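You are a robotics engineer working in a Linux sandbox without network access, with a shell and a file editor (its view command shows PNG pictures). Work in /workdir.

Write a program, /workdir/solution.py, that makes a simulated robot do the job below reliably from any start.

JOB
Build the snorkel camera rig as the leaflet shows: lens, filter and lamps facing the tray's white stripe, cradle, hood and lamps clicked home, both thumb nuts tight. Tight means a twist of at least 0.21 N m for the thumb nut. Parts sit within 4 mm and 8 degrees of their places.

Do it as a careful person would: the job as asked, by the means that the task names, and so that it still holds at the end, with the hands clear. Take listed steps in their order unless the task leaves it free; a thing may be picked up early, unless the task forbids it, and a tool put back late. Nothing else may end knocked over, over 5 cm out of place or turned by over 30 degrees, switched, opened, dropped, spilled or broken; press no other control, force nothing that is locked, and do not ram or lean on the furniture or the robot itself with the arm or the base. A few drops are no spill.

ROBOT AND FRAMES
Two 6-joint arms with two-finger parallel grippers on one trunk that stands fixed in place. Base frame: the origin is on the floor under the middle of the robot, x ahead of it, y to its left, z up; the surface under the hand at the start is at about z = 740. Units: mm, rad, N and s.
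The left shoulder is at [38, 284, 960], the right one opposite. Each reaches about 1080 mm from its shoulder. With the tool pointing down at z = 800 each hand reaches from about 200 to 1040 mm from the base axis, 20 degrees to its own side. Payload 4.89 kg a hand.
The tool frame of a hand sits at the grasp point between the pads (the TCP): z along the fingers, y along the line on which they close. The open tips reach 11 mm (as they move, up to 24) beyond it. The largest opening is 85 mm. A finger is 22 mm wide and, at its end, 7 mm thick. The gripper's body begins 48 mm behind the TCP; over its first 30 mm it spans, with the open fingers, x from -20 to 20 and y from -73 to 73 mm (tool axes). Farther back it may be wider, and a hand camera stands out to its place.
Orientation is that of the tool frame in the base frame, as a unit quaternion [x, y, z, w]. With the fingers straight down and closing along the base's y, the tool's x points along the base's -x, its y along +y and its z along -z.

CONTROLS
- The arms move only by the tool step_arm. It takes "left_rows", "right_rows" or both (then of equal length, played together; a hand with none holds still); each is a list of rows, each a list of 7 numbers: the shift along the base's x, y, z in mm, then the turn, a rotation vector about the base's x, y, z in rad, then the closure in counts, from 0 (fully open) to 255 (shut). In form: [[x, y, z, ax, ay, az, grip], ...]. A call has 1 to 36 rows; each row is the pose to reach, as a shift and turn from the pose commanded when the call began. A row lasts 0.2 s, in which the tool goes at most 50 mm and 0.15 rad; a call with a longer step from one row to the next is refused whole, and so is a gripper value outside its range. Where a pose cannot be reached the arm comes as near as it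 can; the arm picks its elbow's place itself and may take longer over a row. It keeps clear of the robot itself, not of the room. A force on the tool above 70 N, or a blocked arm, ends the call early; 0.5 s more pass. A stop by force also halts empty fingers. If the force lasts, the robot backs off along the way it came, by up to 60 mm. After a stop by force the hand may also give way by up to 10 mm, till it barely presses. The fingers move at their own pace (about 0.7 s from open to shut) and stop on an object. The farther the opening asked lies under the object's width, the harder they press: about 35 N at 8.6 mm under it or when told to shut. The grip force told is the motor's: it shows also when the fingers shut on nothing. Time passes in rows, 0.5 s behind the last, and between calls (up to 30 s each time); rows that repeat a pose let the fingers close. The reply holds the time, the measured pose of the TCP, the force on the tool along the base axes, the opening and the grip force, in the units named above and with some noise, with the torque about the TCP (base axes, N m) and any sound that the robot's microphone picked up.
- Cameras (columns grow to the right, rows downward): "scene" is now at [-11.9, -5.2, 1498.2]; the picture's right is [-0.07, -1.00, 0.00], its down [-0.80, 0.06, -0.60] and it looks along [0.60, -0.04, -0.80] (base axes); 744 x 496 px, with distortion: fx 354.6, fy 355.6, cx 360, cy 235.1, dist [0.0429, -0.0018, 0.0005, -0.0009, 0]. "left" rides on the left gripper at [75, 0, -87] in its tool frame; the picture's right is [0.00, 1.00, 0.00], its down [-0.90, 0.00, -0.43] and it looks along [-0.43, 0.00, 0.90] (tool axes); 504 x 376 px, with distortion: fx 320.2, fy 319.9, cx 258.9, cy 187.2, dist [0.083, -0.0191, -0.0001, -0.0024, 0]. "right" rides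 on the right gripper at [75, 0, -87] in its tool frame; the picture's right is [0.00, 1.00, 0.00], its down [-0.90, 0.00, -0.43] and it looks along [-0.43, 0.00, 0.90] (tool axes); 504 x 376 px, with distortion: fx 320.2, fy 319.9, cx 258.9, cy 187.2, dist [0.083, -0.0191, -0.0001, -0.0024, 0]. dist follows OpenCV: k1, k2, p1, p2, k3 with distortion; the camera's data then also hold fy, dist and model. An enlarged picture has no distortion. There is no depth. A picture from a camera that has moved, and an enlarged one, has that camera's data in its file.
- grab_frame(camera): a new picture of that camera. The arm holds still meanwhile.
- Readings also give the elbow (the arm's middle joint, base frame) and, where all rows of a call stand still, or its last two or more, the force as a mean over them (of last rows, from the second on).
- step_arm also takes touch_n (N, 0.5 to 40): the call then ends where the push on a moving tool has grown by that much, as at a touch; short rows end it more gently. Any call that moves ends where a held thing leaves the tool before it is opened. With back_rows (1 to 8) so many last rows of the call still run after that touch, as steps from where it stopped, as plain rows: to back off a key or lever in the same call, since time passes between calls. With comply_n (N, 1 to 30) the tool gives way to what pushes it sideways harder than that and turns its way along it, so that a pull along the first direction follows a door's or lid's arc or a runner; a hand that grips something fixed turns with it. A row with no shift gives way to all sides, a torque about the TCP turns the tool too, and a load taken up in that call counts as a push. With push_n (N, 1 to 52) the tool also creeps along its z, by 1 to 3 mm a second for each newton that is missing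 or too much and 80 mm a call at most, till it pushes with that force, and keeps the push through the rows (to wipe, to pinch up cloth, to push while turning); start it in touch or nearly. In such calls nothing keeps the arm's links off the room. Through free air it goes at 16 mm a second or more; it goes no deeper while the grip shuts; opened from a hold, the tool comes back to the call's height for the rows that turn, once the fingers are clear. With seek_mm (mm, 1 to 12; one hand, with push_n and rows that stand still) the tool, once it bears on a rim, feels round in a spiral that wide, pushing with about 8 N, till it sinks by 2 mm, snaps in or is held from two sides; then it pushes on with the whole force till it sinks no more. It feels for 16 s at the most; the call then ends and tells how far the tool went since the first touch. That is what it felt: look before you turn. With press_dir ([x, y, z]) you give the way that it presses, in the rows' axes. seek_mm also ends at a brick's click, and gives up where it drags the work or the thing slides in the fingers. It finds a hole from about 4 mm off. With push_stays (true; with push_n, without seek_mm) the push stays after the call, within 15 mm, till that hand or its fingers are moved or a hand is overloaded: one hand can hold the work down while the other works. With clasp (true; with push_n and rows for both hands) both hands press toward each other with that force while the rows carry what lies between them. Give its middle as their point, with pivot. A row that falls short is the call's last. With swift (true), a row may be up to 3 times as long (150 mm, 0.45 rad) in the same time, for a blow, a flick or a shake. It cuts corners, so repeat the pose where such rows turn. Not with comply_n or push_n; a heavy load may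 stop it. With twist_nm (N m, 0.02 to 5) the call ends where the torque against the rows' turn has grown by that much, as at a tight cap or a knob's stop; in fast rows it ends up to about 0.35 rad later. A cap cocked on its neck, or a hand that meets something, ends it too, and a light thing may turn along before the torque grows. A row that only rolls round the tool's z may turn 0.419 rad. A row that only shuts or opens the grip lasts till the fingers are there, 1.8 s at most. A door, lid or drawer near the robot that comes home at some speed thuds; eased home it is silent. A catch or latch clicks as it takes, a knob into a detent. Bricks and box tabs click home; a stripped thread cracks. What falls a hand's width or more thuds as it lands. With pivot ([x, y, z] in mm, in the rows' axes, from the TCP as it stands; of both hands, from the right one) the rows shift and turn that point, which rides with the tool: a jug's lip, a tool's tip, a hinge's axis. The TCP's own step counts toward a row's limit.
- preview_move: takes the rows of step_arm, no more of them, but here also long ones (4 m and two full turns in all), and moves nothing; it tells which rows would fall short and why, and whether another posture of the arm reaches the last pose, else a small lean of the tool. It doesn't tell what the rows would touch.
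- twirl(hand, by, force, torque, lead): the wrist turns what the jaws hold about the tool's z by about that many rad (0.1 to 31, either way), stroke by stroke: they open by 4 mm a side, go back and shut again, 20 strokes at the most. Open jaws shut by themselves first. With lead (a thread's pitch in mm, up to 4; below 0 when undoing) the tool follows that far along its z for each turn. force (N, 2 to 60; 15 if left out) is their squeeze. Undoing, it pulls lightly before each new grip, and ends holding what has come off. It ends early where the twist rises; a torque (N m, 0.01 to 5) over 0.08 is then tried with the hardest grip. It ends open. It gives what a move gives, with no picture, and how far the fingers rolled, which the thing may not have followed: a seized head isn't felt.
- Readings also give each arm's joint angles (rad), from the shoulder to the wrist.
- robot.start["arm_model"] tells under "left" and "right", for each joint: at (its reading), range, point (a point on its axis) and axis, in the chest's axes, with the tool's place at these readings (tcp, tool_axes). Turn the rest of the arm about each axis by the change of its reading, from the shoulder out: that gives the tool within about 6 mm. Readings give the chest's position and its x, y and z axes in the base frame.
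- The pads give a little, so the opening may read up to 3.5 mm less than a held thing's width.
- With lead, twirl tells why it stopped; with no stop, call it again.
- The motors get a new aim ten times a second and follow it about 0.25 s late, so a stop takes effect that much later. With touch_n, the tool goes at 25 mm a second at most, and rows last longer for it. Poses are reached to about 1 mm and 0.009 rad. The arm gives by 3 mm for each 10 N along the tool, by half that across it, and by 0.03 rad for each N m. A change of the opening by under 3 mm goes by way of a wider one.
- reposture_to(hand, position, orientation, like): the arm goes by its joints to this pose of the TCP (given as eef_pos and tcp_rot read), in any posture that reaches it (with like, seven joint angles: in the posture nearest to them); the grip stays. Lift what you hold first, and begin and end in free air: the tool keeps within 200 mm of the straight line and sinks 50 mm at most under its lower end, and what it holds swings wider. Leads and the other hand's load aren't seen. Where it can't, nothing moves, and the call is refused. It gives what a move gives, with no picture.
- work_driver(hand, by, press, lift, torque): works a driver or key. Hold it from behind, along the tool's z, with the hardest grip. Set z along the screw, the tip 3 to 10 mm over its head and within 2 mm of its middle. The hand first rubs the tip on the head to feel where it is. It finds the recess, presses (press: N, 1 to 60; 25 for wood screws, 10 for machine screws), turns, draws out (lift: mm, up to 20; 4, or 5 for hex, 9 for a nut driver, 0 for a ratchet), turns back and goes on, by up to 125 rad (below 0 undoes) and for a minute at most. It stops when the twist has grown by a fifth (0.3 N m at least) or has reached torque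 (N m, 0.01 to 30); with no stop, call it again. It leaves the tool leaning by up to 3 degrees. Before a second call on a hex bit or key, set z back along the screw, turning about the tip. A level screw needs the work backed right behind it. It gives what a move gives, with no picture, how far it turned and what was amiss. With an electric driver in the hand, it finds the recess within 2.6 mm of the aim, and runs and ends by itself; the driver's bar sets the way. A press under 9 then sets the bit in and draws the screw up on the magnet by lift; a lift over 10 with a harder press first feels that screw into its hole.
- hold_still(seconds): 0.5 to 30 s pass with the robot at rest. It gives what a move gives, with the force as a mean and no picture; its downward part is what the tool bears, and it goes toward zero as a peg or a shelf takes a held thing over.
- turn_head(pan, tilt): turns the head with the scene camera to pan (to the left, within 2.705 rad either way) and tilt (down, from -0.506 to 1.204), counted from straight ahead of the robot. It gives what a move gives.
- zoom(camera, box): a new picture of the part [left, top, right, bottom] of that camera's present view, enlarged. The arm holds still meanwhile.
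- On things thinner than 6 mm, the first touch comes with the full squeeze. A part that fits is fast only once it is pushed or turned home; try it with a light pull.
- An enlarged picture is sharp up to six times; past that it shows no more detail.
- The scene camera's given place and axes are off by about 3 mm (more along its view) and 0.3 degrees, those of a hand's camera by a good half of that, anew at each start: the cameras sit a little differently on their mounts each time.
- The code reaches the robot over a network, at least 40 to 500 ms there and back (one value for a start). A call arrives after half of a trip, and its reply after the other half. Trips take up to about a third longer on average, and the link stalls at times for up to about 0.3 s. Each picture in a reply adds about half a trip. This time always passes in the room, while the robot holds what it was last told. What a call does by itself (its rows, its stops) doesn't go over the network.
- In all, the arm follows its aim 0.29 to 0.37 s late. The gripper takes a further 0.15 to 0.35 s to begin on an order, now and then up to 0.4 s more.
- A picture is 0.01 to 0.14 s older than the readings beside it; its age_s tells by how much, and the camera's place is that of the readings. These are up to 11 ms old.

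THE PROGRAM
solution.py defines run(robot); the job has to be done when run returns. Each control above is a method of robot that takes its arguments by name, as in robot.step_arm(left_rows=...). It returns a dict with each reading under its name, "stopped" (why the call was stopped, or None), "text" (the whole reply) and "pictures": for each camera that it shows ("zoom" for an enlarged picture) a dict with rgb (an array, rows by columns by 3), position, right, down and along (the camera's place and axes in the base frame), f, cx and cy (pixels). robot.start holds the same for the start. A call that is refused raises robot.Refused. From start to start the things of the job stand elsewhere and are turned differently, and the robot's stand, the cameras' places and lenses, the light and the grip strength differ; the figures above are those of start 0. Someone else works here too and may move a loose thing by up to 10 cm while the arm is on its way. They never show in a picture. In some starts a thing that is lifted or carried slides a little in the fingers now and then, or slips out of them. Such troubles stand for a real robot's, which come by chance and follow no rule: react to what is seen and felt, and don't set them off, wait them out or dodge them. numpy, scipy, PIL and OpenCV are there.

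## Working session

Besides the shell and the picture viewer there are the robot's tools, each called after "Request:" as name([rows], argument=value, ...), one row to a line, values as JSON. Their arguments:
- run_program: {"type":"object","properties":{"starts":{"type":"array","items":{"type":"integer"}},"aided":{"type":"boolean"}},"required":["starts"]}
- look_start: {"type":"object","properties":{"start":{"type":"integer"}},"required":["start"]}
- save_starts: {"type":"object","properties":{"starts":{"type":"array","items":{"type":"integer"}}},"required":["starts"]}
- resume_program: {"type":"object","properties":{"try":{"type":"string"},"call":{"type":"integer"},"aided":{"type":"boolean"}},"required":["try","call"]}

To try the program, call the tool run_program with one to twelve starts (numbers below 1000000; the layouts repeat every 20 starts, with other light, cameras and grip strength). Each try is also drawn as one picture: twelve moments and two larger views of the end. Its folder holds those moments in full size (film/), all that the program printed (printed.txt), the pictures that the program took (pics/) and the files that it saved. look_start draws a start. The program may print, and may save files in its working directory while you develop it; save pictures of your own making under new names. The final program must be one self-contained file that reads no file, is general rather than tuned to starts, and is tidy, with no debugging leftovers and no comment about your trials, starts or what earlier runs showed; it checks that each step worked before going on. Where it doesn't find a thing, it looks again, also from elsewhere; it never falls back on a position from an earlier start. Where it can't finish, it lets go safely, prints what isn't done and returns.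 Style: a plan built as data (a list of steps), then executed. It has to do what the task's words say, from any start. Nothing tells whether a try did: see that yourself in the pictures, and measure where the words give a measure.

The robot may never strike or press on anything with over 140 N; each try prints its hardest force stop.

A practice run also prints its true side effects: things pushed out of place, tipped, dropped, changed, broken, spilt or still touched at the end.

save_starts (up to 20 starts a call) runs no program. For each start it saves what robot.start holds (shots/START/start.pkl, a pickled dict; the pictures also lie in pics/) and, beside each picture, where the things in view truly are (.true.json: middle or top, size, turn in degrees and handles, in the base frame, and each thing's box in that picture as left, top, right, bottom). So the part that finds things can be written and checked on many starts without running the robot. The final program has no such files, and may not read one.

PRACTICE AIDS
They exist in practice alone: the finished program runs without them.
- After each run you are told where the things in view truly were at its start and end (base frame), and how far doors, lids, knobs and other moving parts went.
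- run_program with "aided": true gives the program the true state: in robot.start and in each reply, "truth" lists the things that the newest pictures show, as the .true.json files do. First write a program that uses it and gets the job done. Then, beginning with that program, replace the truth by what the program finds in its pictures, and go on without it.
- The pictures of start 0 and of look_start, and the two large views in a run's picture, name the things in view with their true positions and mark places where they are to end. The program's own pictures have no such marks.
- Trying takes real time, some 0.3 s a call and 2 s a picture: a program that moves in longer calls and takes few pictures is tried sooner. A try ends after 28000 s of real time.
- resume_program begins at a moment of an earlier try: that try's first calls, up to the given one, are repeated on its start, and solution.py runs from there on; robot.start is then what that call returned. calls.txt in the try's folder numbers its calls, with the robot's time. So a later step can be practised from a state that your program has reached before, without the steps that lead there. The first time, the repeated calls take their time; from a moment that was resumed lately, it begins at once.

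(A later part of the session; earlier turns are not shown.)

```bash
cd /workdir && cat src/60_sight.py
```

```text
# ----------------------------------------------------------------------------
# Looking
# ----------------------------------------------------------------------------

LEVEL_MOVE = np.array([1, 1, 0, 0, 0, 0.02])
SLIDE = frame((0, 0, 0), Z, X, Y)   # the pads' plane, as the xy-plane of a frame in the tool
MOUNT_DOUBT = [2, 2, 2, 0.004, 0.004, 0.004]
POSTURE_DOUBT = [0.3, 0.3, 0.3, 0.0015, 0.0015, 0.0015]    # how far an arm stands off its readings


class Sight:
    def __init__(self, link, world, hands):
        self.link, self.world, self.hands = link, world, hands
        self.scene_mount = np.eye(4)
        self.table_colour = {}

    def colours(self, camera, view, others, wholly=True):
        """The view's colours, less the pixels of the robot and of these other things."""
        view.blockers = [(thing.shape, thing.place) for thing in others]
        uv = grid(*[np.linspace(0, n - 1, 40) for n in view.size])
        points = view.at_height(uv, self.world.level)
        bare = (self.world.inland(points) > 10) & ~view.blocked(points)
        if bare.sum() > 150 or camera not in self.table_colour:
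            self.table_colour[camera] = np.median(np.log(sample(view.rgb, uv[bare] if bare.any() else uv) + 12), 0)
        colours = Colours(view, self.table_colour[camera])
        for shape, T in view.fixtures + view.blockers:
            colours.cover(shape, T, wholly)
        return colours

    def over_table(self, view):
        """A mask of the pixels that have the table behind them."""
        pixels = grid(*[np.arange(n) for n in view.size])
        return (self.world.inland(view.at_height(pixels, self.world.level)) > -25).reshape(view.size).T

    def search(self, colours, thing, shape):
        """Where a thing stands, anywhere on the table in this view; None if it doesn't show."""
        if thing is self.world.leaflet:
            foot = colours.foot_of_print(self.world.level)
            facing = pose(foot, -np.pi / 2 * Z) @ pose(-shape.low[1] * Y)
            return best(colours.judge(shape, [trace(colours.view, shape, facing, 70, 0.5)]))
        turn = 0 if thing.kind in ROUND else np.pi
        judged = []
        for spot in colours.spots(shape, self.world.level + shape.middle[2], 4 if turn else 8):
            T = pose((*spot[:2], self.world.level))
            if self.world.inland(T[None, :3, 3])[0] > -10:
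                judged += colours.judge(shape, colours.guesses(shape, T, max(12, 0.6 * shape.radius), turn))
        return best(judged)

    def survey(self):
        """Finds all that stands on the table with the scene camera; gives its view."""
        world = self.world
        for hand in self.hands:
            hand.park()
        self.link.call("turn_head", pan=0.0, tilt=0.92)
        quarters = itertools.product([(-0.8, 0.02), (-0.02, 0.8)], [(-0.55, 0.0), (-0.04, 0.51)])
        view = View(stitch([self.link.zoom("scene", *zip(*quarter)) for quarter in quarters]), self.scene_mount)
        colours = self.colours("scene", view, [])
        for hand in self.hands:
            posture = Posture(hand.side, hand.place)
            colours.open[view.shadow(posture.shoulder + posture.limbs)] = 0
        rim = colours.rim_of_table()
        world.outline = ConvexHull(view.at_height(rim, world.level)[:, :2]).equations
        table = cv2.fillConvexPoly(np.zeros_like(colours.open), rim, 1)

        shapes = {thing: world.whole(thing) for thing in world.carried_by(None)}
        before = {thing: thing.place for thing in shapes}
        for stayed in (True, False, False):
            for thing, shape in list(shapes.items()):
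                if not stayed:
                    thing.put(self.search(colours, thing, shape))
                    thing.studied = thing.upset = False
                elif thing.place is not None and not thing.upset:
                    thing.put(best(colours.judge(shape, [thing.place])))
                if thing.place is not None:
                    colours.cover(shape, thing.place)
                    view.blockers.append((shapes.pop(thing), thing.place))
                    if thing.leads or thing.upset:
                        thing.question()
                if thing is world.leaflet and (thing.place is not None or not stayed):
                    colours.open &= table
        for thing, shape in shapes.items():
            thing.leads = (*colours.spots(shape, world.level + 15, 3), *thing.leads)
            thing.put(before[thing])
            thing.question()
        for thing in (world.leaflet, world.tray, world.stand):
            if thing in shapes:
                self.find_standing(thing)
        return view

    def sweep(self, thing):
        """Gives the colours of views of the hands' cameras, all over the table."""
        targets = grid(np.arange(340, 1100, 230.0), np.arange(-690, 700, 230.0), [self.world.level])
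        targets = targets[self.world.inland(targets) > -80]
        for target in sorted(targets, key=lambda target: (target[1] > 0, target[0], abs(target[1]))):
            hand = self.nearer_hand(pose(target))
            if self.face(hand, target, 460, Posture(hand.side, tool_pose(target, 0)).swing, -0.1):
                yield self.colours(hand.side, hand.look(), self.world.known(thing, *self.world.carried_by(thing)))

    def find_standing(self, thing):
        """Looks all over the table for the leaflet, the tray or the stand."""
        places = (self.search(colours, thing, self.world.whole(thing)) for colours in self.sweep(thing))
        thing.put(next((place for place in places if place is not None), thing.place))
        thing.leads = ()
        if thing.place is None:
            raise Trouble(f"no {thing.kind} is to be seen")

    def find_part(self, part, seats):
        """Looks for a part that may lie anyhow, or have one of these poses: by its leads, then all over the table."""
        more = (spot for colours in self.sweep(part) for spot in colours.spots(part.shape, self.world.level + 15, 1))
        middles, tried = [apply(seat, part.shape.middle) for seat in seats], []
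        likely = [middle for middle in middles if any(norm((middle - lead)[:2]) < 15 for lead in part.leads)]
        for lead in itertools.chain(likely, part.leads, more):
            if self.world.inland(lead[None])[0] > -100 and all(norm(lead - other) > 50 for other in tried):
                tried.append(lead)
                if self.inspect(part, lead, seats):
                    middle = apply(part.place, part.shape.middle)
                    if norm(middle - lead) < 80 or self.inspect(part, middle, seats):
                        part.leads = ()
                        return
                    part.put(None)
        raise Trouble(f"no {part.kind} is to be seen")

    def inspect(self, part, target, seats):
        """Looks for a part round the target, from three sides; tells whether it is there."""
        world, shape, hand = self.world, part.shape, self.nearer_hand(pose(target))
        hand.opening, swing = 85.0, Posture(hand.side, tool_pose(target, 0)).swing
        seen = [self.colours(hand.side, hand.look(), world.known(part), wholly=False) for turn in (-1.7, 0, 1.7)
                if self.face(hand, target, 230 + shape.radius, swing + turn, -0.05)]
        for colours in seen:
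            colours.open &= self.over_table(colours.view)
        before = [] if part.place is None else [part.place]
        place = any_pose(seen, part.kind, world.level, before + seats, Space(hand.side, world, part).can_lie) if len(seen) > 1 else None
        if place is None:
            return False
        # Of poses that look the same, that one is taken which the part is likelier to have fallen into.
        either_way = place, shape.turned(place, np.pi * X)
        if part.kind == "insert":
            place = max(either_way, key=partial(ink, [colours.view for colours in seen]))
        if part.kind in REVERSIBLE:
            place = min(either_way, key=lambda T: norm((T - part.last)[:2, 3]) - 10 * T[:3, 2] @ part.last[:3, 2])
        if part.kind in SLOTS:
            place = min(place, shape.turned(place, np.pi * Z), key=lambda T: norm(turn_between(T, part.last)))
        part.put(place)
        part.studied, part.upset = False, place[2, 2] < 0.9999 or abs(place[2, 3] - world.level) > 0.1
        for slot in world.slots(part):
            if distance_moved(shape, slot, place) < 9:
                part.put(slot, world.stand)
                part.upset = False
        return True

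    def in_view(self, T, thing):
        """Whether the camera of a tool with this pose would see much of a thing."""
        camera, points = T @ LENS_MOUNT, apply(thing.place, thing.shape.skin[0][:100])
        local = apply(inverse(camera), points)
        seen = (abs(local[:, :2]) < local[:, 2:] * (0.75, 0.55)).all(1)
        for other in self.world.known(thing, *self.world.carried_by(thing)):
            back = inverse(other.place)
            seen &= ~other.shape.hides(apply(back, points), apply(back, camera[:3, 3]))
        return seen.mean() > 0.4

    def outlook(self, hand, thing, T):
        """The pose T if a hand's camera has the thing in view from there, else one from which it has."""
        yaw, middle = np.arctan2(*T[1::-1, 1]) - np.pi / 2, apply(thing.place, thing.shape.middle)
        others = (hand.space.vantage(middle, 230, yaw + turn, 0, *hand.bulk) for turn in (0, 1.5, -1.5, 3))
        return next((P for P in itertools.chain([T], others) if P is not None and self.in_view(P, thing)), T)

    def face(self, hand, target, distance, yaw, tilt=0.0):
        """Takes a hand's camera to where it faces the target; tells whether there is such a place."""
        goal = hand.space.vantage(target, distance, yaw, tilt, *hand.bulk)
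        if goal is not None:
            with suppress(NoWay):
                self.make_way(hand)
                hand.travel(goal)
                return True
        return False

    def make_way(self, hand):
        for other in self.hands:
            if other is not hand:
                other.park()

    def locate(self, hand, thing, turn=0.2):
        """Finds a thing on the table in a new view of the hand's camera; gives that view."""
        view, shape = hand.look(), self.world.whole(thing)
        colours = self.colours(hand.side, view, self.world.known(thing, *self.world.carried_by(thing)))
        turn = 0 if thing.kind in ROUND else turn
        place = best(colours.judge(shape, [thing.place]) + colours.judge(shape, colours.guesses(shape, thing.place, 20, turn)))
        if place is None:
            place, found = self.refit(view, thing, 4 * LEVEL_MOVE, (3, 2, 1.2, 0.7))
            if found < 0.55:
                place, thing.studied = self.search(colours, thing, shape), False
        if place is None:
            raise Trouble(f"the {thing.kind} is not where it was")
        thing.put(place)
        thing.put(self.refit(view, thing, 2 * LEVEL_MOVE, (1.6, 1.0, 0.6, 0.35))[0])
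        return view

    def locate_part(self, hand, part):
        """The same for a part, which may be in the stand or lie anyhow."""
        if part.upset:
            self.confirm(hand, part, 8)
            return
        view = self.locate(hand, part.carrier or part)
        if part.carrier:
            view.blockers = [(thing.shape, thing.place) for thing in self.world.known(part)]
            part.put(settle([view], part.shape, part.place, LEVEL_MOVE / 2, (1.2, 0.7, 0.4))[0], part.carrier)

    def confirm(self, hand, thing, tolerance=3):
        """Makes sure that a thing has stayed where it was found."""
        place, found = self.refit(hand.look(), thing, LEVEL_MOVE, (1.2, 0.7, 0.4))
        if found < 0.35 or distance_moved(thing.shape, place, thing.place) > tolerance:
            if thing.upset:
                thing.lose()
            raise Trouble(f"the {thing.kind} has moved")
        thing.put(place)

    def study(self, part):
        """Looks at a part's front or back, which tells for sure which way it faces."""
        hand = self.nearer_hand(part.place)
        swing = Posture(hand.side, tool_pose(part.place[:3, 3], 0)).swing
        yaw = swing + wrap(2 * (heading(part.place) + np.pi / 2 - swing)) / 2
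        if self.face(hand, apply(part.place, part.shape.middle), 230, yaw, -0.3):
            self.locate(hand, part, np.pi)
        part.studied = True

    def nearer_hand(self, T):
        return min(self.hands, key=lambda hand: abs(T[1, 3] - 420 * SIDES[hand.side]))

    def gauge(self, hand):
        """Finds how a hand's camera sits, from its fingers and the tray seen from all round; gives the tray's pose."""
        tray, views = self.world.tray, []
        for yaw, tilt, distance in ((-1.9, 0.1, 280), (0, -0.35, 330), (1.9, 0.1, 280)):
            swing = Posture(hand.side, tool_pose(tray.place[:3, 3], 0)).swing
            if self.face(hand, tray.place[:3, 3] + 50 * Z, distance, swing + yaw, tilt):
                views.append(self.locate(hand, tray, 0.1))
        fingers, pads = hand.look(), {side: pad(hand.width, side) for side in (-1, 1)}
        fingers.fixtures = []

        def unpack(x):
            return pose(x[:3], x[3:6]), tray.place @ pose(x[6:9], x[9] * Z)

        def sightings(x):
            mount, place = unpack(x)
            return ([(view, tray.shape, inverse(view.told @ mount @ pose(*error)) @ place)
                     for view, error in zip(views, x[11:].reshape(-1, 2, 3))]
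                    + 3 * [(fingers, pads[side], inverse(LENS_MOUNT @ mount) @ pose(side * x[10] * Y)) for side in pads])

        x, found = fit(sightings, MOUNT_DOUBT + [3, 3, 2, 0.02, 0.15] + POSTURE_DOUBT * len(views), (3.5, 2.5, 1.6, 1, 0.6, 0.4, 0.3))
        if found < 0.35:
            raise Trouble(f"the views of the {hand.side} camera don't agree")
        hand.mount, place = unpack(x)
        return place

    def calibrate(self, scene):
        """Brings the three cameras and both arms into one frame."""
        world, tray = self.world, self.world.tray
        first, places = tray.place, [self.gauge(hand) for hand in self.hands]
        place = np.mean(places, 0)
        place = pose(place[:3, 3], heading(place) * Z)
        for hand, seen in zip(self.hands, places):
            hand.offset = (place - seen)[:3, 3]
        error = (place - first)[:3, 3] * (norm((place - first)[:3, 3]) < 25 or Z)
        self.scene_mount = inverse(scene.told) @ shifted(scene.camera, error)
        for thing in world.carried_by(None):
            if thing.place is not None:
                thing.put(shifted(thing.place, error))
        tray.put(place)
        world.level, tray.doubt = place[2, 3], 0

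    def refit(self, view, thing, sigma, spreads):
        """A known thing's pose as this view shows it, and the share of its edges found."""
        view.blockers = [(other.shape, other.place) for other in self.world.known(thing) if other.kind != "hood"]
        about = pose(apply(thing.place, thing.shape.middle)) if thing.upset else None
        return settle([view], thing.shape, thing.place, sigma, spreads, about)

    def measure_tray(self, hand):
        """Finds the tray anew from above; gives the view."""
        tray = self.world.tray
        now = np.arctan2(*hand.place[1::-1, 1]) - np.pi / 2
        if not self.face(hand, tray.place[:3, 3] + 70 * Z, 310, now + wrap(2 * (heading(tray.place) + np.pi / 2 - now)) / 2):
            raise Trouble("the tray can't be looked at")
        view = hand.look()
        place, found = self.refit(view, tray, 3 * LEVEL_MOVE, (2.5, 1.6, 1.0, 0.6, 0.4))
        if found < 0.5:
            view = self.locate(hand, tray)
            place, found = self.refit(view, tray, LEVEL_MOVE, (1.0, 0.6, 0.4))
        tray.put(place)
        return view

    def aim(self, hand, holder):
        """The tray's pose as a hand sees it from over a seat, or that which the seat's holder implies; None if it has moved."""
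        view, tray = hand.look(), self.world.tray
        place, found = self.refit(view, tray, (0.6, 0.6, 0.4, 0, 0, 0.003), (1.6, 1.0, 0.6, 0.4))
        if found < 0.3:
            return None
        if holder:
            seen, found = self.refit(view, holder, (0.7, 0.7, 0, 0, 0, 0.01), (1.2, 0.8, 0.5, 0.35))
            if found > 0.4:
                return seen @ inverse(holder.local)
        return place

    def shows(self, view, part):
        place, found = self.refit(view, part, (1, 1, 1, 0, 0, 0.02), (1.6, 1.0, 0.6))
        return found > 0.3 and distance_moved(part.shape, place, part.place) < 4

    def is_seated(self, hand, part):
        """Whether a part shows at its place on the tray, from above or else from nearer by."""
        if self.shows(self.measure_tray(hand), part):
            return True
        for turn in (0, np.pi):
            yaw = heading(part.place) + np.pi / 2 + turn
            if self.face(hand, apply(part.place, part.shape.middle), 220, yaw, -0.1) and self.shows(hand.look(), part):
                return True
        return False

    def measure_hold(self, hand):
        """Finds how the held part sits between the fingers; tells whether it showed."""
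        part = hand.held
        view = hand.look(apply(part.place, part.shape.corners))
        pads = hand.place @ SLIDE
        loose, firm = (5, 5, 0.7, 0.03, 0.03, 0.15), (0.4, 0.3, 0.2, 0.005, 0.005, 0.005)
        starts = [part.place] + self.colours(hand.side, view, []).guesses(part.shape, part.place, 18, 0.6, pads)
        slipped = [settle([view], part.shape, T, loose, (1.6, 0.9, 0.5, 0.3), pads) for T in starts]
        stayed = settle([view], part.shape, part.place, firm, (0.9, 0.5, 0.3), pads)
        place, found = max([stayed] + slipped, key=lambda option: option[1] - min(0.03 * distance_moved(part.shape, option[0], part.place), 0.12))
        if found > 0.3:
            part.put(place, hand)
        return found > 0.3
```

```bash
cd /workdir && cat src/20_parts.py src/41_grasps.py && cat dev/extra.py && cat dev/lg.sh dev/f.sh dev/sm.sh && diff dev/src_032/70_work.py src/70_work.py
```

```text
# ----------------------------------------------------------------------------
# The things. Each has its origin under its middle, z up and its front at -y.
# ----------------------------------------------------------------------------

POST_X, POST_TOP, DECK = 118.0, 164.0, 14.0
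RAIL_X = -6.45


def ring(paint, radius, height, bevel, bore):
    return Shape(disc(paint, radius, (0, height), bevel=(bevel, bevel)), disc(paint, bore, (0, height), hollow=True))


SHAPES = {
    "leaflet": Shape(
        Solid(np.array([(x, y + back, z) for x in both(210) for y, z in ((-98, 6), (50.5, 263)) for back in (0, 4)]), "paper"),
        Solid(np.array([(x, y, z) for x in both(150) for y, z in ((-92, 0), (100, 0), (40, 220))]), "dark"),
        block("white", both(209), (-92, 100), (0, 4))),
    "tray": Shape(
        block("blue", both(144.2), both(40.95), (2, DECK + 0.2), 14.9),
        block("white", both(125), (-40.8, -33.1), (DECK - 1, DECK + 0.3)),
        block("dark", both(21.6), both(10.55), (DECK, 18.8)),
        *[disc("steel", 3.93, (DECK, POST_TOP), (x, 0), bevel=(0, 1)) for x in both(POST_X)]),
    "cradle": Shape(
        block("dark", both(45.8), both(24.1), (0, 10), 1),
        block("white", both(30), (-24.5, -23), (2, 8.5)),
        block("dark", both(40.8), both(19.8), (10, 24), 4.2),
        block("dark", (-37.15, 24.15), both(16.65), (10.2, 24), hollow=True),
        block("dark", (27.2, 37.4), both(16.65), (10.2, 24), hollow=True)),
    "camera": Shape(
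        block("dark", both(29.4), both(15.3), (0, 13.9), 1.5, (1.5, 1.5), soft=True),
        block("white", both(29.2), (-10.4, 15.4), (2, 41.8), 3.1, (0, 3.1), soft=True),
        block("dark", both(25), (15, 15.6), (3, 37)),
        disc("dark", 11.9, (-14.5, -10.4), (0, 28), axis=1),
        disc("red", 5, (41, 42.8), (-16.05, 2.55))),
    "insert": Shape(block("mint", both(4), both(15.6), (0, 40.2), 2, (2, 2), soft=True)),
    "hood": Shape(
        block("glass", both(44.5), both(23.6), (0, 47), 3.4),
        block("glass", both(44.7), both(23.8), (47, 48.7)),
        block("dark", both(23.2, RAIL_X), (-31, -23.8), (2, 42)),
        block("dark", both(20.65, RAIL_X), (-29, -23.7), (5, 42), hollow=True),
        block("dark", both(16.2, RAIL_X), (-31, -23.6), (5, 42), hollow=True),
        block("dark", (8.25, 35.7), both(6.8), (48.7, 61.8), 1, (0, 1), soft=True)),
    "filter": Shape(
        block("red", both(19.5), both(1.5), (0.3, 39.5)),
        block("red", both(17), both(1.55), (3, 39.5)),
        block("red", both(19.5), both(1.5), (39.5, 58))),
    "stand": Shape(block("wood", both(35.9), both(39.9), (0, 17.9), 4)),
    "weight": ring("brass", 21, 12, 1, 4.7),
    "grip": ring("dark", 14.5, 72, 2.1, 4.6),
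    "bar": Shape(
        block("blue", both(138), both(14), (0, 10)),
        *[disc("blue", 5.1, (0, 10), (x, 0), hollow=True) for x in both(POST_X)]),
    "float": ring("orange", 26, 28, 3.8, 4.75),
    "nut": ring("steel", 15, 14, 1, 4.5),
    "lamp": Shape(
        disc("dark", 10.5, (0, 13.5)),
        block("yellow", both(17.8), both(21), (13.5, 43), 5.5, (5.5, 5.5), soft=True),
        disc("dark", 13, (-24.8, -21), (0, 28.3), axis=1),
        disc("white", 10.8, (-25, -24), (0, 28.3), axis=1),
        disc("dark", 4.9, (42, 43.9), (0, 10))),
}
SLOTS = {"filter": pose((0, -24.1, 6)), "insert": pose((0, 15.8, 6))}    # in the stand
ROUND = ("weight", "grip", "float", "nut")
REVERSIBLE = (*ROUND, "bar")    # these look the same either way up
LETTERING = grid([4], np.arange(-10, 11, 1.5), [30, 32, 34]).reshape(-1, 3, 3)    # points on the insert's upper line of print
ALL_ROUND = np.radians(np.arange(0, 360, 15))
SAME = {"bar": (0, np.pi), **dict.fromkeys(ROUND, ALL_ROUND)}   # the turns about z that leave a part as it was
# ----------------------------------------------------------------------------
# Grasps
# ----------------------------------------------------------------------------

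@dataclass(frozen=True, eq=False)
class Grasp:
    tool: np.ndarray    # the tool's pose in the part's frame
    width: float
    play: float         # least gap between each open finger and the part
    cost: float
    seats: bool         # whether the part can be seated from this grasp

    @property
    def opening(self):
        return self.width + 2 * self.play

    @property
    def narrowest(self):
        """The least opening at which the part may be taken to be held."""
        return max(self.width - 5 if self.seats else 0.7 * self.width, self.width / 2)

    @property
    def parting(self):
        """The opening at which the part is let go."""
        return self.width + 8 if self.seats else self.opening + 2


def pinch(width, floor, yaws, tilts, at=(0, 0), play=3, cost=0.0, seats=True):
    """Grasps with the pads' lowest corner at the height `floor`; yaws and tilts in degrees, the best tilt first."""
    grasps = []
    for yaw, tilt in itertools.product(np.radians(yaws), np.radians(tilts)):
        side = 1 if tilt <= 0 else -1
        T = tool_pose((0, 0, 0), yaw, tilt)
        corner = (*at, floor) - pose(turn=yaw * Z)[:3, 0] * side * 11 * np.cos(tilt) * (1 - abs(tilt) / (np.pi / 4))
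        T = shifted(T, corner - apply(T, (11 * side, 0, fingertip(width))))
        grasps.append(Grasp(T, width, play, cost + 2.5 * abs(tilt - np.radians(tilts[0])), seats))
    return grasps


ACROSS_X, ACROSS_Y, TILTS = (90, -90), (0, 180), (0, 15, -15, 30, -30, -39)
GRASPS = {
    "cradle": pinch(39.6, 11.5, ACROSS_Y, TILTS),
    "camera": pinch(58.4, 20, ACROSS_X, TILTS) + pinch(30.1, 20, ACROSS_Y, TILTS, (0, 0.55), cost=1, seats=False),
    "insert": pinch(31.2, 24, ACROSS_Y, TILTS, (3, 0)),
    "hood": pinch(47.4, 28, ACROSS_Y, (0, 10, -10), (RAIL_X, 0))
    + pinch(54.8, 20, ACROSS_Y, (-30, -20), (RAIL_X, -3.6), cost=1, seats=False),
    "filter": pinch(3, 46.5, ACROSS_Y, TILTS, play=7),
    "weight": pinch(42, 1.5, (0,), (-39,)) + pinch(42, 1.5, (0,), (0, -20), seats=False),
    "grip": pinch(29, 46, (0,), (-39,)) + pinch(29, 46, (0,), (0, -20), seats=False),
    "bar": pinch(28, 1.5, (180,), (0, 12, -12), (50, 0)) + pinch(28, 1.5, (180,), (0, 12, -12), (75, 0), cost=1)
    + pinch(28, 1.5, (0,), (0, -20, -35), cost=1, seats=False),
    "float": pinch(52, 8, (0,), (0, -20, -39)),
    "nut": pinch(30, 1.5, (0,), (0,)) + pinch(30, 1.5, (0,), (-20, -39), cost=1, seats=False),
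    "lamp": pinch(35.6, 24, ACROSS_X, TILTS) + pinch(46, 20, ACROSS_Y, TILTS, (0, -2), cost=1, seats=False),
}


def makeshift_grasps(kind, place):
    """Grasps across each axis of a part that lies anyhow, from all slants; if it is askew, also level ones across its corners."""
    shape, grasps, level = SHAPES[kind], [], squared(kind, place)
    frames = [place, level] if norm(turn_between(place, level)) > 0.25 else [place]
    floors = [1.2] if shape.half.min() > 3 else [-1.5, 0.5]     # for a thin part the tips had best slide on the table
    spins = ALL_ROUND[:6] if kind in ROUND else [0]
    aims = np.outer((0, -40, 40, -75, 75), X) if kind == "bar" else np.outer((0, -0.5, 0.5), shape.half * Z)
    for axes, spin, turn, slant, aim, floor in itertools.product(frames, spins, CUBE_TURNS.as_rotvec(), ALL_ROUND[:6], aims, floors):
        T = axes @ pose(shape.middle + aim, spin * Z) @ pose(turn=turn) @ pose(turn=slant * Y)
        across = apply(inverse(T) @ place, shape.corners)[:, 1]
        if T[2, 2] > -0.45 or abs(T[2, 1]) > (0.14 if kind in ROUND else 0.72) or np.ptp(across) > 72:
            continue
        width = np.ptp(across)
        T = T @ pose((0, (across.min() + across.max()) / 2, 7 - fingertip(width)))
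        T = shifted(T, max(shape.bottom(place) + floor - jaws(round(width)).bottom(T), 0) * way_out(T))
        points = apply(inverse(T) @ place, shape.cloud)
        touched = points[(abs(points[:, 0]) < 11) & (abs(points[:, 2] - fingertip(width) + 19) < 19), 1]
        if len(touched) and np.ptp(touched) > 0.75 * width and hand_shape(round(width + 4)).distance(points).min() > 0:
            T = T @ pose((touched.min() + touched.max()) / 2 * Y)
            lever = norm(apply(inverse(T) @ place, shape.middle) - (fingertip(width) - 7) * Z)
            cost = lever / 30 + 1 + T[2, 2] + 2 * abs(T[2, 1]) + 2 * (axes is level) + floor - floors[0]
            grasps.append(Grasp(inverse(place) @ T, np.ptp(touched), width - np.ptp(touched) + 3, cost, False))
    return grasps


def way_out(T):
    """The steepest way up along the pads of a tool, for each mm of height."""
    return (Z - T[2, 1] * T[:3, 1]) / (1 - T[2, 1] ** 2)


def handiest(space, kind, places, held, rise, openings):
    """Of these poses of a part and those that are the same to it, the best for a hand that holds it so, with the effort."""
    places = [place @ pose(turn=turn * Z) for place in places for turn in SAME.get(kind, (0,))]
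    options = [(space.effort(T @ inverse(held), rise, openings, (SHAPES[kind], held)), T) for T in places
               if abs(T[2, :3] @ held[1, :3]) < 0.25]   # the fingers are to open sideways
    return min(options, key=lambda option: option[0], default=(np.inf, None))
import resource as _res, sys as _sys, pickle as _pickle, time as _time, traceback as _tb
_log = open('log.txt', 'w'); _B = []; _n = [0]; _print = print
def _say(*a): _print(*a, file=_log, flush=True)
def print(*a): _say('###', *a, *([_tb.format_exc()] if str(a[0]).startswith('stopped') else [])); _print(*a) if not str(a[0]).startswith('done') else None
def _r(v, n=1): return np.round(np.asarray(v, float), n).tolist()
_call = Link.call
def _call2(self, control, **k):
    r = _call(self, control, **k); _n[0] += 1
    if control in ('step_arm', 'twirl', 'hold_still'):
        s = k.get('hand') or ('left' if 'left_rows' in k else 'right'); h = [x for x in _B[0].hands if x.side == s][0]
        o = {a: b for a, b in k.items() if not a.endswith('rows') and a not in ('press_dir', 'hand')}
        ex = {a: b for a, b in r.items() if a in ('heard', 'fingers rolled', 'strokes') or 'first touch' in a}
        t = _B[0].world.tray.place; part = ''
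        known = ('clock', 'left', 'right', 'chest', 'head ', 'heard', 'stopped', 'the left tool went', 'the right tool went'); odd = [l for l in r['text'].split('\n') if l and not l.startswith(known)]
        if odd: _say('   ??', odd)
        if h.held and t is not None: part = '%s@%s' % (h.held.kind, _r((inverse(t) @ h.held.place)[:3, 3], 2))
        _say('  %d %.0fs %s n%d' % (_n[0], r['clock'], s[0], len(k.get(s + '_rows', []))), _r(r[s + '_eef_pos']), 'F', _r(r[s + '_ft_force'], 0), 'w', r[s + '_gripper_width'], part, o or '', 'TOUCH' if 'as much as was asked' in (r['stopped'] or '') else (r['stopped'] or '')[:200], ex or '')
    return r
Link.call = _call2
_look = Hand.look; _why = ['']
def _look2(self, points=None):
    v = _look(self, points); W = self.world
    st = [(t.kind, t.place, getattr(t.carrier, 'kind', getattr(t.carrier, 'side', None))) for t in W.things]
    _pickle.dump(dict(why=_why[0], side=self.side, rgb=v.rgb.astype(np.uint8), f=v.f, centre=v.centre, told=v.told, mount=self.mount, offset=self.offset, tool=self.place, width=self.width, things=st, level=W.level, outline=W.outline, truth=self.link.readings.get('truth')), open('v%04d.pkl' % _n[0], 'wb'))
    _say('  %d look %s bias' % (_n[0], _why[0]), _r(self.biases[-1])); return v
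Hand.look = _look2
_settle = settle; _quiet = [0]
def settle(view, shape, T, sigma, spreads, about=None):
    P, f = _settle(view, shape, T, sigma, spreads, about)
    if not _quiet[0]:
        A = T if about is None else about
        _say('     settle', [k for k, s in SHAPES.items() if s is shape], 'd', _r(A[:3, :3].T @ (P - T)[:3, 3], 2), _r(A[:3, :3].T @ turn_between(T, P), 3), 'share %.2f' % f, 's', sigma[0])
    return P, f
def _true(kind):
    return [(_r(t['centre'], 0), t.get('yaw'), t.get('tilt')) for t in (_B[0].link.readings.get('truth') or []) if kind in str(t.get('name', ''))]
def _wrap(cls, name, quiet=0):
    f = getattr(cls, name)
    def g(self, *a, **k):
        d = [getattr(x, 'kind', getattr(x, 'side', '')) for x in a if isinstance(x, (Thing, Hand, Step))]
        _why[0] = name; _quiet[0] += quiet
        if cls is not Colours: _say('>', name, *d, '[%dMB cpu %.0f]' % (_res.getrusage(0).ru_maxrss/1024, _time.process_time()), *['%s tilt %.0f effort %.1f w %.1f' % (x.hand.side, np.degrees(np.arcsin((x.place @ x.grasp.tool)[2, 0])), x.effort, x.grasp.width) for x in a if isinstance(x, Choice)])
        try: r = f(self, *a, **k)
        finally: _quiet[0] -= quiet
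        if name == 'survey': _say('   ', [(t.kind, None if t.place is None else _r([*t.place[:3, 3], np.degrees(heading(t.place))], 0)) for t in self.world.things])
        if name == 'calibrate': _say('   ', [_r(h.offset, 2) + _r(h.mount[:3, 3], 2) + _r(turn_between(np.eye(4), h.mount), 4) for h in self.hands], _r(self.world.tray.place[:3, 3], 2))
        if name == 'inspect': _say('    round', _r(a[1], 0), r, *([] if not r else [_r(apply(a[0].place, a[0].shape.middle)), 'up', _r(a[0].place[2, :3], 2), 'x', _r(a[0].place[:3, 0], 2), 'UPSET' if a[0].upset else 'home']), _true(a[0].kind))
        if name in ('salvage', 'shove', 'resume', 'relay', 'tug'): _say('    ', name, r)
        if name == 'locate': _say('    at', _r([*a[1].place[:3, 3], np.degrees(heading(a[1].place))]))
        return r
    setattr(cls, name, g)
for _m in 'survey find_standing find_part locate study calibrate measure_tray aim is_seated measure_hold confirm'.split(): _wrap(Sight, _m)
_wrap(Sight, 'inspect', 1)
for _m in 'pick relay set_down seat recover withdraw salvage shove resume put_away lift'.split(): _wrap(Builder, _m)
_wrap(Colours, 'judge', 1)
_wrap(Hand, 'tug'); _wrap(Hand, 'straighten')
_init = Builder.__init__
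def _init2(self, robot): _init(self, robot); _B.append(self)
Builder.__init__ = _init2
_run = run
def run(robot):
    t = _time.time()
    try: _run(robot)
    except BaseException: _say(_tb.format_exc()); raise
    finally: _say('real %.0f s' % (_time.time() - t))
#!/bin/bash
# lg.sh RUN pattern before after
grep -B$3 -A$4 -- "$2" /workdir/runs/$1/log.txt | sed -E 's/ \[[0-9]+MB[^]]*\]//; s/ bias .*//; s/\.0([],])/\1/g; s/-0([],])/0\1/g; s/, /,/g; s/ +$//' | cut -c1-${5:-150}
#!/bin/bash
grep -v "^  File\|^    [a-z~^].*[()]$\|^ *[~^]*$" | grep -v "settle \[.*\] .* s 5$" | sed -E 's/ \[[0-9]+MB[^]]*\]//; s/ bias .*//; s/\.0([],])/\1/g; s/-0([],])/0\1/g; s/, /,/g; s/ +$//' | cut -c1-${1:-170}
#!/bin/bash
# summary of drop experiments
for r in "$@"; do echo "--- $r"; grep -E "^(===|###|    round|> (pick|shove|resume)|     (salvage|shove|resume)|Trace|real)" /workdir/runs/$r/log.txt | sed -E 's/ \[[0-9]+MB cpu ([0-9]+)\]/ c\1/; s/\.0([],)])/\1/g; s/-0([],])/0\1/g; s/, /,/g' | cut -c1-200; done
121c121
<         self.link.heard, rubbed = "", np.inf
---
>         self.link.snapped, checked = False, np.inf
134c134,135
<             if "snap" in self.link.heard or height < seat + 1.5 or height > rubbed - 2:
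---
>             stalled, checked = height > checked - 2, height
>             if self.link.snapped or height < seat + 1.5 or (stalled and not caught):
136c137
<             if caught:
---
>             if stalled:
141,142d141
<             else:
<                 rubbed = height
165,167c164
<         lowest = shifted(part.place, -hand.space.height(hand.place, *hand.bulk) * Z)
<         as_it_is = [shifted(lowest, (spot - apply(lowest, part.shape.middle)) * (1, 1, 0)) for spot in self.world.free_spots(part, 9)]
<         for places, carrier in [*self.world.rests(part), (as_it_is, None)]:
---
>         for places, carrier in self.world.rests(part, self.world.level + hand.space.height(hand.place, *hand.bulk)):
```

```bash
cd /workdir && ls runs | sed 's/_start.*//' | sort | uniq -c | tail -15; df -h /workdir | tail -1; cat dev/tries.py; dev/lg.sh 033_start104 "^> seat right bar\|^> seat left bar" 0 75 | dev/f.sh 150 | head -150
```

```text
      4 022
      2 023
      8 024
     12 025
      4 026
      4 027
      4 028
     12 029
      8 030
      8 031
      8 032
     12 033
      4 034
     12 035
     12 036
/dev/vda        252G  8.2G   73G  11% /
"""seat attempts and seeks per kind: tries.py 029 033"""
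import sys,re,glob,collections
A=collections.Counter();S=collections.Counter();N=collections.Counter();where=collections.defaultdict(list)
for f in sorted(sum([glob.glob('runs/%s*/log.txt'%a) for a in sys.argv[1:]],[])):
    cur='';n=0
    for l in open(f):
        g=re.match(r'> seat \w+ (\w+)',l)
        if g: cur=g[1];N[cur]+=1;n=0
        if l.startswith('> aim'):
            A[cur]+=1;n+=1
            if n>1: where[cur].append(f.split('/')[1].replace('_start','_'))
        if 'seek_mm' in l: S[cur]+=1
for k in N: print(k,'seats',N[k],'aims',A[k],'seeks',S[k],where[k])
> seat left bar
  255 533s l n5 [823,28.5,855.4] F [1,0,-3] w 27.7 bar@[81.29,108.24,89.28]
  256 535s l n3 [822.8,28.6,940.8] F [1,1,-2] w 27.7 bar@[81.19,108.04,174.68]
  257 537s l n4 [719.4,108.6,957.4] F [0,0,-2] w 27.7 bar@[1.75,0.05,191.78]
> measure_hold left
  258 look measure_hold
     settle ['bar'] d [0.01,0.39,0.24] [0.002,-0.003,0.004] share 0.83 s 0.4
> aim left
  259 look aim
     settle ['tray'] d [-0.68,0.5,1.11] [0,0,0] share 0.77 s 0.6
  260 541s l n2 [719.6,111.1,957.1] F [1,0,-2] w 27.7 bar@[-1.25,0.52,191.52]
  261 543s l n5 [719.5,110.9,936.8] F [1,0,-2] w 27.7 bar@[-1.09,0.88,171.15] {'touch_n': 5}
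  262 544s l n1 [718.6,110.8,932.7] F [0,0,-2] w 27.7 bar@[-1.05,-0.44,166.91] {'touch_n': 5}
  263 547s l n9 [719.5,110.6,908.3] F [0,0,-2] w 27.7 bar@[-0.86,0.67,142.5] {'touch_n': 5}
  264 548s l n2 [719.5,111.2,904.2] F [0,0,-2] w 27.7 bar@[-1.35,0.63,138.62] {'touch_n': 5}
  265 550s l n15 [719.3,111.1,902] F [1,0,-2] w 27.7 bar@[-1.39,0.44,136.13] {'touch_n': 5} TOUCH
  266 559s l n3 [718.6,109.3,863.7] F [1,-1,0] w 27.7 bar@[-1.06,-0.35,95.2] {'push_n': 6,'seek_mm': 2.5} stopped in row 3 (left hand): it sank and be
> lift left
> straighten
  267 561s l n3 [718.5,109.8,869.1] F [1,0,-2] w 27.7 bar@[-0.06,-0.04,103.31] {'touch_n': 12}
> tug
  268 569s l n36 [718.9,110.6,939.4] F [0,0,-3] w 27.7 bar@[-0.86,0.36,173.61] {'touch_n': 6}
  269 572s l n9 [718,109.4,959.1] F [0,0,-2] w 27.7 bar@[0.34,-0.54,193.31] {'touch_n': 6}
  270 573s l n3 [718,109.4,959] F [0,-1,-1] w 27.7 bar@[0.34,-0.54,193.21]
     tug False
> measure_tray left
  271 577s l n13 [660.7,58.9,1001.6] F [0,0,-2] w 27.7 bar@[1.07,-8.36,236.18]
  272 look measure_tray
     settle ['tray'] d [0.1,0.06,0] [0,0,0.001] share 0.70 s 3.0
  273 581s l n13 [718.9,110.3,957.8] F [0,-1,-2] w 27.7 bar@[-0.66,0.38,192.01]
> measure_hold left
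  274 look measure_hold
     settle ['bar'] d [-0.62,-0.02,-0.17] [0.001,0.001,-0.002] share 0.79 s 0.4
> aim left
  275 look aim
     settle ['tray'] d [-0.38,0.3,1.17] [0,0,0.001] share 0.69 s 0.6
  276 584s l n2 [718.8,110.3,957.6] F [1,0,-2] w 27.7 bar@[-0.65,-0.04,192.61]
  277 586s l n5 [719.8,110.3,936.6] F [0,-1,-2] w 27.7 bar@[-0.65,1.03,171.61] {'touch_n': 5}
  278 587s l n1 [719.8,110.4,932] F [-1,0,-1] w 27.7 bar@[-0.82,0.75,166.87] {'touch_n': 5}
  279 590s l n9 [719.6,110.2,908.1] F [0,0,-2] w 27.7 bar@[-0.41,0.76,143.39] {'touch_n': 5}
  280 591s l n1 [719.6,110.3,903.8] F [0,0,-2] w 27.7 bar@[-0.65,0.69,138.81] {'touch_n': 5}
  281 594s l n15 [719.3,110.3,885.6] F [1,0,-2] w 27.7 bar@[-0.37,0.53,121.17] {'touch_n': 5} TOUCH
  282 595s l n8 [719.3,110,885.6] F [1,0,-1] w 27.7 bar@[-0.5,0.53,120.33] {'touch_n': 5} TOUCH
> lift left
> straighten
> tug
  283 603s l n35 [719.3,110.1,954.1] F [0,0,-2] w 27.7 bar@[-0.89,0.53,188.26] {'touch_n': 6}
  284 605s l n3 [719.4,110,954.1] F [0,0,-1] w 27.7 bar@[-0.79,0.63,188.26]
     tug False
  285 606s l n2 [719.5,110.1,964.1] F [-1,0,-3] w 27.7 bar@[-0.89,0.73,198.26]
> measure_tray left
  286 610s l n13 [661.3,59.5,1002.1] F [0,0,-3] w 27.7 bar@[0.78,-7.8,237.21]
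  287 look measure_tray
     settle ['tray'] d [0.02,-0.18,0] [0,0,-0.001] share 0.70 s 3.0
  288 614s l n13 [718.2,109.5,957.5] F [-1,0,-2] w 27.7 bar@[0.14,-0.17,192.43]
> measure_hold left
  289 look measure_hold
     settle ['bar'] d [-0.61,-0.25,-0.06] [0.001,0,-0.007] share 0.74 s 0.4
> aim left
  290 look aim
     settle ['tray'] d [-0.32,0.21,0.06] [0,0,0] share 0.78 s 0.6
  291 617s l n2 [718.4,109.7,957] F [0,1,-2] w 27.7 bar@[0.13,-0.46,192.49]
  292 619s l n5 [719.3,110.6,936.1] F [0,0,-2] w 27.7 bar@[-0.77,0.44,171.59] {'touch_n': 5}
  293 620s l n1 [719.1,110.8,931.6] F [0,0,-2] w 27.7 bar@[-1.08,0.63,166.88] {'touch_n': 5}
  294 623s l n9 [719.4,110.3,907.6] F [0,-1,-1] w 27.7 bar@[-0.61,0.68,142.81] {'touch_n': 5}
  295 624s l n2 [718.6,110.1,903.9] F [1,-1,-1] w 27.7 bar@[-0.41,-0.12,139.11] {'touch_n': 5}
  296 626s l n16 [718.9,109.9,902.7] F [1,-1,-2] w 27.7 bar@[-0.28,-0.24,137.77] {'touch_n': 5} TOUCH
--
> seat left bar
  338 727s l n5 [499.4,-69.1,856.2] F [1,-1,-2] w 28.0 bar@[178.82,-219.79,91.16]
  339 729s l n3 [499.9,-70.2,939.6] F [0,0,-2] w 28.0 bar@[179.92,-219.29,174.56]
  340 732s l n8 [719.2,110.6,956.2] F [0,0,-3] w 28.0 bar@[-0.7,0.69,191.58]
> measure_hold left
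  341 look measure_hold
     settle ['bar'] d [-0.02,0,-0.28] [0.001,0.002,0.003] share 0.84 s 0.4
> aim left
  342 look aim
     settle ['tray'] d [-0.49,0.31,-0.1] [0,0,0] share 0.71 s 0.6
  343 734s l n2 [718.9,110.5,955.9] F [0,0,-2] w 28.0 bar@[-0.63,-0.69,191.07]
  344 736s l n5 [719.1,110.3,936.5] F [0,1,-2] w 28.0 bar@[-0.54,0.25,171.46] {'touch_n': 5}
  345 738s l n1 [719.2,110.4,931.5] F [0,0,-2] w 28.0 bar@[-0.43,0.21,166.88] {'touch_n': 5}
  346 740s l n9 [719.7,110.3,907.8] F [-1,-1,-2] w 28.0 bar@[-0.33,0.71,143.18] {'touch_n': 5}
  347 742s l n1 [719.6,110.4,904] F [0,0,-2] w 28.0 bar@[-0.53,0.64,139.17] {'touch_n': 5}
  348 743s l n16 [719.4,110.4,901.2] F [-1,-1,0] w 28.0 bar@[-0.5,-0.3,136.44] {'touch_n': 5} TOUCH
  349 750s l n3 [719,112,888.4] F [0,1,1] w 28.0 bar@[0.31,-0.28,129.23] {'push_n': 6,'seek_mm': 2.5} stopped in row 3 (left hand): it sank and bears
  350 752s l n11 [719.2,109.5,862.9] F [1,-1,-1] w 28.0 bar@[0.65,-0.04,98.64] {'touch_n': 5} TOUCH
  351 754s l n1 [719.3,109.2,863.2] F [0,0,1] w 36.2
  352 756s l n3 [719.4,109,892.9] F [0,-1,-1] w 36.2
> is_seated left bar
> measure_tray left
  353 760s l n13 [776.7,59.3,1002.1] F [0,1,0] w 36.2
  354 look measure_tray
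     settle ['tray'] d [-0.18,0.98,0] [0,0,0] share 0.74 s 3.0
     settle ['bar'] d [-0.59,0.54,-0.27] [0,0,-0.001] share 0.83 s 1
### done: bar
> pick float left tilt 0 effort 1.2 w 52.0
  355 768s l n20 [615.9,-24,853.6] F [0,0,0] w 68.2
> locate left float
  356 look locate
     settle ['float'] d [-0.01,0,0] [0,0,0.002] share 0.72 s 2.0
    at [616.6,-24.5,740.7,-29.2]
  357 770s l n2 [616.9,-24.1,853.7] F [0,1,0] w 68.2
  358 774s l n7 [615.8,-24.3,792.7] F [0,0,0] w 68.2  {'touch_n': 7}
> confirm left float
  359 look confirm
     settle ['float'] d [0.35,-0.09,0] [0,0,0] share 0.75 s 1.0
  360 776s l n3 [616.9,-24.6,768.1] F [0,0,1] w 68.2  {'touch_n': 7}
  361 777s l n1 [616.1,-23.8,768.6] F [-1,0,0] w 68.2
  362 780s l n1 [616.1,-23.9,768.5] F [0,0,0] w 50.4
> seat left float
  363 782s l n5 [615.3,-23.6,859.3] F [0,0,0] w 50.4 float@[84.1,-104.12,90.8]
  364 783s l n3 [614.7,-23.9,940.1] F [0,0,0] w 50.4 float@[84.4,-104.72,171.6]
  365 786s l n9 [720.6,178.5,959.6] F [0,0,0] w 50.4 float@[-118.04,0.67,191.1]
> measure_hold left
  366 look measure_hold
     settle ['float'] d [-0.37,-0.09,-0.04] [0,0,0] share 0.76 s 0.4
> aim left
  367 look aim
     settle ['tray'] d [-0.25,-0.68,-0.31] [0,0,0] share 0.80 s 0.6
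  368 789s l n2 [719.5,179.4,959.5] F [1,0,0] w 50.4 float@[-118.53,-0.51,191.27]
  369 791s l n5 [719.6,178.9,939.3] F [0,-1,0] w 50.4 float@[-118.03,-0.17,171.07] {'touch_n': 5}
  370 792s l n1 [719.5,178.9,935.3] F [0,0,0] w 50.4 float@[-118.03,-0.51,167.07] {'touch_n': 5}
  371 795s l n9 [719.5,178.9,911.4] F [0,0,0] w 50.4 float@[-118.27,-0.51,143.16] {'touch_n': 5}
  372 796s l n1 [719.4,178.9,907] F [0,0,0] w 50.4 float@[-118.03,-0.61,138.77] {'touch_n': 5}
  373 800s l n14 [718.9,178.7,876.5] F [-1,0,1] w 50.4 float@[-117.83,-1.11,108.27] {'touch_n': 5} TOUCH
  374 801s l n1 [718.9,178.7,876.5] F [0,0,1] w 60.5
  375 803s l n3 [718.6,178.7,916.3] F [0,0,1] w 60.5
> is_seated left float
> measure_tray left
  376 806s l n13 [661.4,59.9,1002.7] F [1,0,1] w 60.5
  377 look measure_tray
     settle ['tray'] d [0.04,-1.13,0] [0,0,-0.001] share 0.67 s 3.0
     settle ['float'] d [-0.38,-0.06,0.84] [0,0,0] share 0.78 s 1
> pick float right tilt 0 effort 1.3 w 52.0
  378 812s l n15 [400.3,599.5,1078.8] F [0,0,1] w 60.5
  379 816s r n12 [678.1,-285.6,853.5] F [1,1,0] w 68.7
> locate right float
  380 look locate
```

```bash
cd /workdir && cat runs/036_start204/printed.txt; cat runs/036_start203/printed.txt; sed -n 155,175p runs/036_start203/calls.txt | cut -c1-260; echo; sed -n 312,350p runs/036_start204/calls.txt | cut -c1-260
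```

```text
done: cradle
done: camera
done: insert
done: hood
done: filter
done: weight
done: grip
bar: the bar is caught
bar: the bar is caught
bar: the bar is caught
bar: the bar is caught
bar: the bar is caught
bar: the bar is caught
bar: the bar is caught
stopped: found no way to mount the bar. Not done: bar, float, nut, lamp
done: cradle
done: camera
done: insert
done: hood
done: filter
weight: the weight is no longer in the right hand
weight: the tray is not where it was
weight: the weight has moved
weight: the tray is not where it was
weight: the tray is not where it was
weight: the tray is not where it was
weight: the tray is not where it was
weight: the tray is not where it was
stopped: found no way to mount the weight. Not done: weight, grip, bar, float, nut, lamp
155 290.2 s step_arm
156 290.2 s zoom
157 290.6 s zoom
158 291.8 s step_arm
159 293.4 s step_arm
160 294.3 s step_arm
161 295.9 s step_arm
162 298.1 s step_arm
163 299.1 s step_arm
164 300.5 s step_arm
165 301.8 s step_arm
166 306.5 s step_arm
167 308.0 s step_arm
168 311.2 s step_arm
169 312.3 s turn_head
170 312.4 s zoom
171 312.5 s zoom
172 312.6 s zoom
173 312.8 s zoom
174 317.1 s step_arm
175 320.7 s step_arm

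312 590.9 s step_arm
313 591.9 s step_arm
314 594.2 s step_arm
315 596.4 s step_arm
316 604.3 s step_arm
317 605.7 s step_arm
318 608.3 s step_arm
319 608.5 s zoom
320 610.1 s step_arm
321 614.6 s step_arm
322 616.0 s step_arm
323 617.5 s step_arm
324 619.3 s step_arm
325 623.8 s step_arm
326 627.7 s step_arm
327 627.9 s zoom
328 631.8 s step_arm
329 632.0 s zoom
330 635.9 s step_arm
331 636.2 s zoom
332 643.1 s step_arm
333 647.6 s step_arm
334 647.8 s zoom
335 649.5 s step_arm
336 653.1 s step_arm
337 653.3 s zoom
338 654.9 s step_arm
339 655.9 s step_arm
340 658.2 s step_arm
341 660.0 s step_arm
342 661.5 s step_arm
343 663.9 s step_arm
344 664.2 s zoom
345 664.7 s zoom
346 666.1 s step_arm
347 668.0 s step_arm
348 669.2 s step_arm
349 671.9 s step_arm
350 673.1 s step_arm
```

```bash
cd /workdir && sed -n 1,110p src/10_geometry.py; cat dev/build.py dev/mkdrop.py dev/drop_plan.py
```

```text
import itertools
import re
from collections import Counter
from contextlib import suppress
from dataclasses import dataclass, field, replace
from functools import cached_property, lru_cache, partial

import cv2
import numpy as np
from scipy.spatial import ConvexHull, cKDTree
from scipy.spatial.transform import Rotation


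class Trouble(Exception):
    """Something did not go as it should."""


class NoWay(Trouble):
    """A hand has no free way to its goal."""


class Stuck(Exception):
    """The job can't be carried on."""


# ----------------------------------------------------------------------------
# Poses (4 x 4 matrices; mm and rad)
# ----------------------------------------------------------------------------

X, Y, Z = np.eye(3)
CUBE_TURNS = Rotation.create_group("O")


def pose(shift=(0, 0, 0), turn=(0, 0, 0)):
    T = np.eye(4)
    T[:3, :3] = cv2.Rodrigues(np.array(turn, float))[0]
    T[:3, 3] = shift
    return T


def frame(origin, x, y, z):
    T = np.eye(4)
    T[:3] = np.column_stack([x, y, z, origin])
    return T


def grid(*axes):
    return np.stack(np.meshgrid(*axes, indexing="ij"), -1).reshape(-1, len(axes))


def planar(moves):
    """Poses for rows of (x, y, turn about z)."""
    poses = np.tile(np.eye(4), (len(moves), 1, 1))
    poses[:, :2, 3] = moves[:, :2]
    poses[:, 0, 0] = poses[:, 1, 1] = np.cos(moves[:, 2])
    poses[:, 1, 0] = np.sin(moves[:, 2])
    poses[:, 0, 1] = -poses[:, 1, 0]
    return poses


def spatial(shifts, turns):
    """Poses for rows of shifts and as many Rotations."""
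    poses = np.tile(np.eye(4), (len(turns), 1, 1))
    poses[:, :3, 3], poses[:, :3, :3] = shifts, turns.as_matrix()
    return poses


def inverse(T):
    return frame(-T[:3, :3].T @ T[:3, 3], *T[:3, :3])


def apply(T, points):
    return np.asarray(points, float) @ T[:3, :3].T + T[:3, 3]


def shifted(T, by):
    return pose(by) @ T


def turn_between(A, B):
    """Rotation vector, in base axes, that takes pose A to pose B."""
    return Rotation.from_matrix(B[:3, :3] @ A[:3, :3].T).as_rotvec()


def heading(T):
    return np.arctan2(T[1, 0], T[0, 0])


def wrap(angle):
    return (angle + np.pi) % (2 * np.pi) - np.pi


def norm(v, axis=-1):
    return np.linalg.norm(v, axis=axis)


def unit(v):
    return v / (norm(v)[..., None] + 1e-12)


# ----------------------------------------------------------------------------
# Shapes: unions of convex solids, less their hollows
# ----------------------------------------------------------------------------

class Solid:
    """A convex solid with a paint, and sample points along its edges."""

    def __init__(self, corners, paint, hollow=False, spacing=1.5):
        hull = ConvexHull(corners)
        self.corners, self.paint, self.hollow = corners, paint, hollow
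import glob,sys
def source(upto='99'):
    return '\n\n'.join(open(f).read().strip('\n')+'\n' for f in sorted(glob.glob('/workdir/src/*.py')) if f.split('/')[-1][:2]<=upto)
def load(upto='99'):
    import types
    m=types.ModuleType('sol'); sys.modules['sol']=m
    open('/tmp/sol_%s.py'%upto,'w').write(source(upto))
    exec(compile(source(upto),'/tmp/sol_%s.py'%upto,'exec'),m.__dict__); return m
if __name__=='__main__':
    s=source()
    if len(sys.argv)>1: s+='\n\n'+open(sys.argv[1]).read()
    open('/workdir/solution.py','w').write(s); print(s.count('\n'),'lines')
import sys,pickle; sys.path.insert(0,'/workdir/dev'); import build
K={}
for s in range(20):
    d=pickle.load(open(f'/workdir/shots/{s}/start.pkl','rb')); K[s]=[*d['left_eef_pos'],*d['right_eef_pos']]
t=sys.argv[3] if len(sys.argv)>3 else 'drop_t'
open('/workdir/solution.py','w').write(build.source()+'\n\n'+open('/workdir/dev/extra.py').read()+'\n_KEYS=%r\n_CASES=%s\n_SEED=%s\n'%(K,sys.argv[1],sys.argv[2])+open('/workdir/dev/%s.py'%t).read())
# experiment: the real plan, with parts let fall on purpose near the end of the way to their seats
_todo = []; _rng = [None]
_travel = Hand.travel
def _travel2(self, goal):
    part = self.held
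    if part and part.kind in [k for k, _ in _todo] and _sys._getframe(1).f_code.co_name == 'bring' and _sys._getframe(2).f_code.co_name == 'seat':
        case = next(c for c in _todo if c[0] == part.kind); _todo.remove(case)
        corners = self.space.route(self.place, goal, *self.bulk)
        for c in corners[:-1]: self.go(c)
        back = (self.place - goal)[:3, 3]; d = case[1]
        if d < 90: self.go(shifted(goal, unit(back) * min(d, norm(back))))
        else:
            P = goal @ part.local; hole = pose(apply(P, (118 * (1 if d % 2 else -1), 0, 0)))
            self.go(shifted(hole @ pose(turn=(0.02 if d < 96 else 0.15) * Z) @ inverse(hole) @ goal, -18 * Z))
        _say('=== drop', part.kind, d, _r((inverse(self.world.tray.place) @ part.place)[:3, 3]))
        self.grip(min(self.width + 14, 85)); self.stay(3); self.grip(0)
        raise Trouble('still held')
    _travel(self, goal)
Hand.travel = _travel2
def run(robot):
    s = min(_KEYS, key=lambda k: norm(np.array(_KEYS[k]) - [*robot.start['left_eef_pos'], *robot.start['right_eef_pos']]))
    _rng[0] = np.random.default_rng(s + _SEED); _todo[:] = [(c.rstrip('0123456789'), int(c[len(c.rstrip('0123456789')):])) for c in _CASES[s].split()]
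    B = Builder(robot); B.prepare(); last = max(k for k, st in enumerate(PLAN) if st.kind in [k for k, _ in _todo])
    for step in PLAN[0 if any(st.kind in [k for k, _ in _todo] for st in PLAN[:5]) else 5:last + 1]:
        try: B.do(step); _say('=== done', step.kind)
        except Exception as e:
            _say(_tb.format_exc()); _say('=== FAILED', step.kind, repr(e)); _print('FAILED', step.kind, repr(e)); B.world.caution = 1
            if step.kind not in ('insert', 'filter', 'hood', 'camera', 'lamp'): break
            with suppress(Trouble): B.recover()
    B.withdraw()
```

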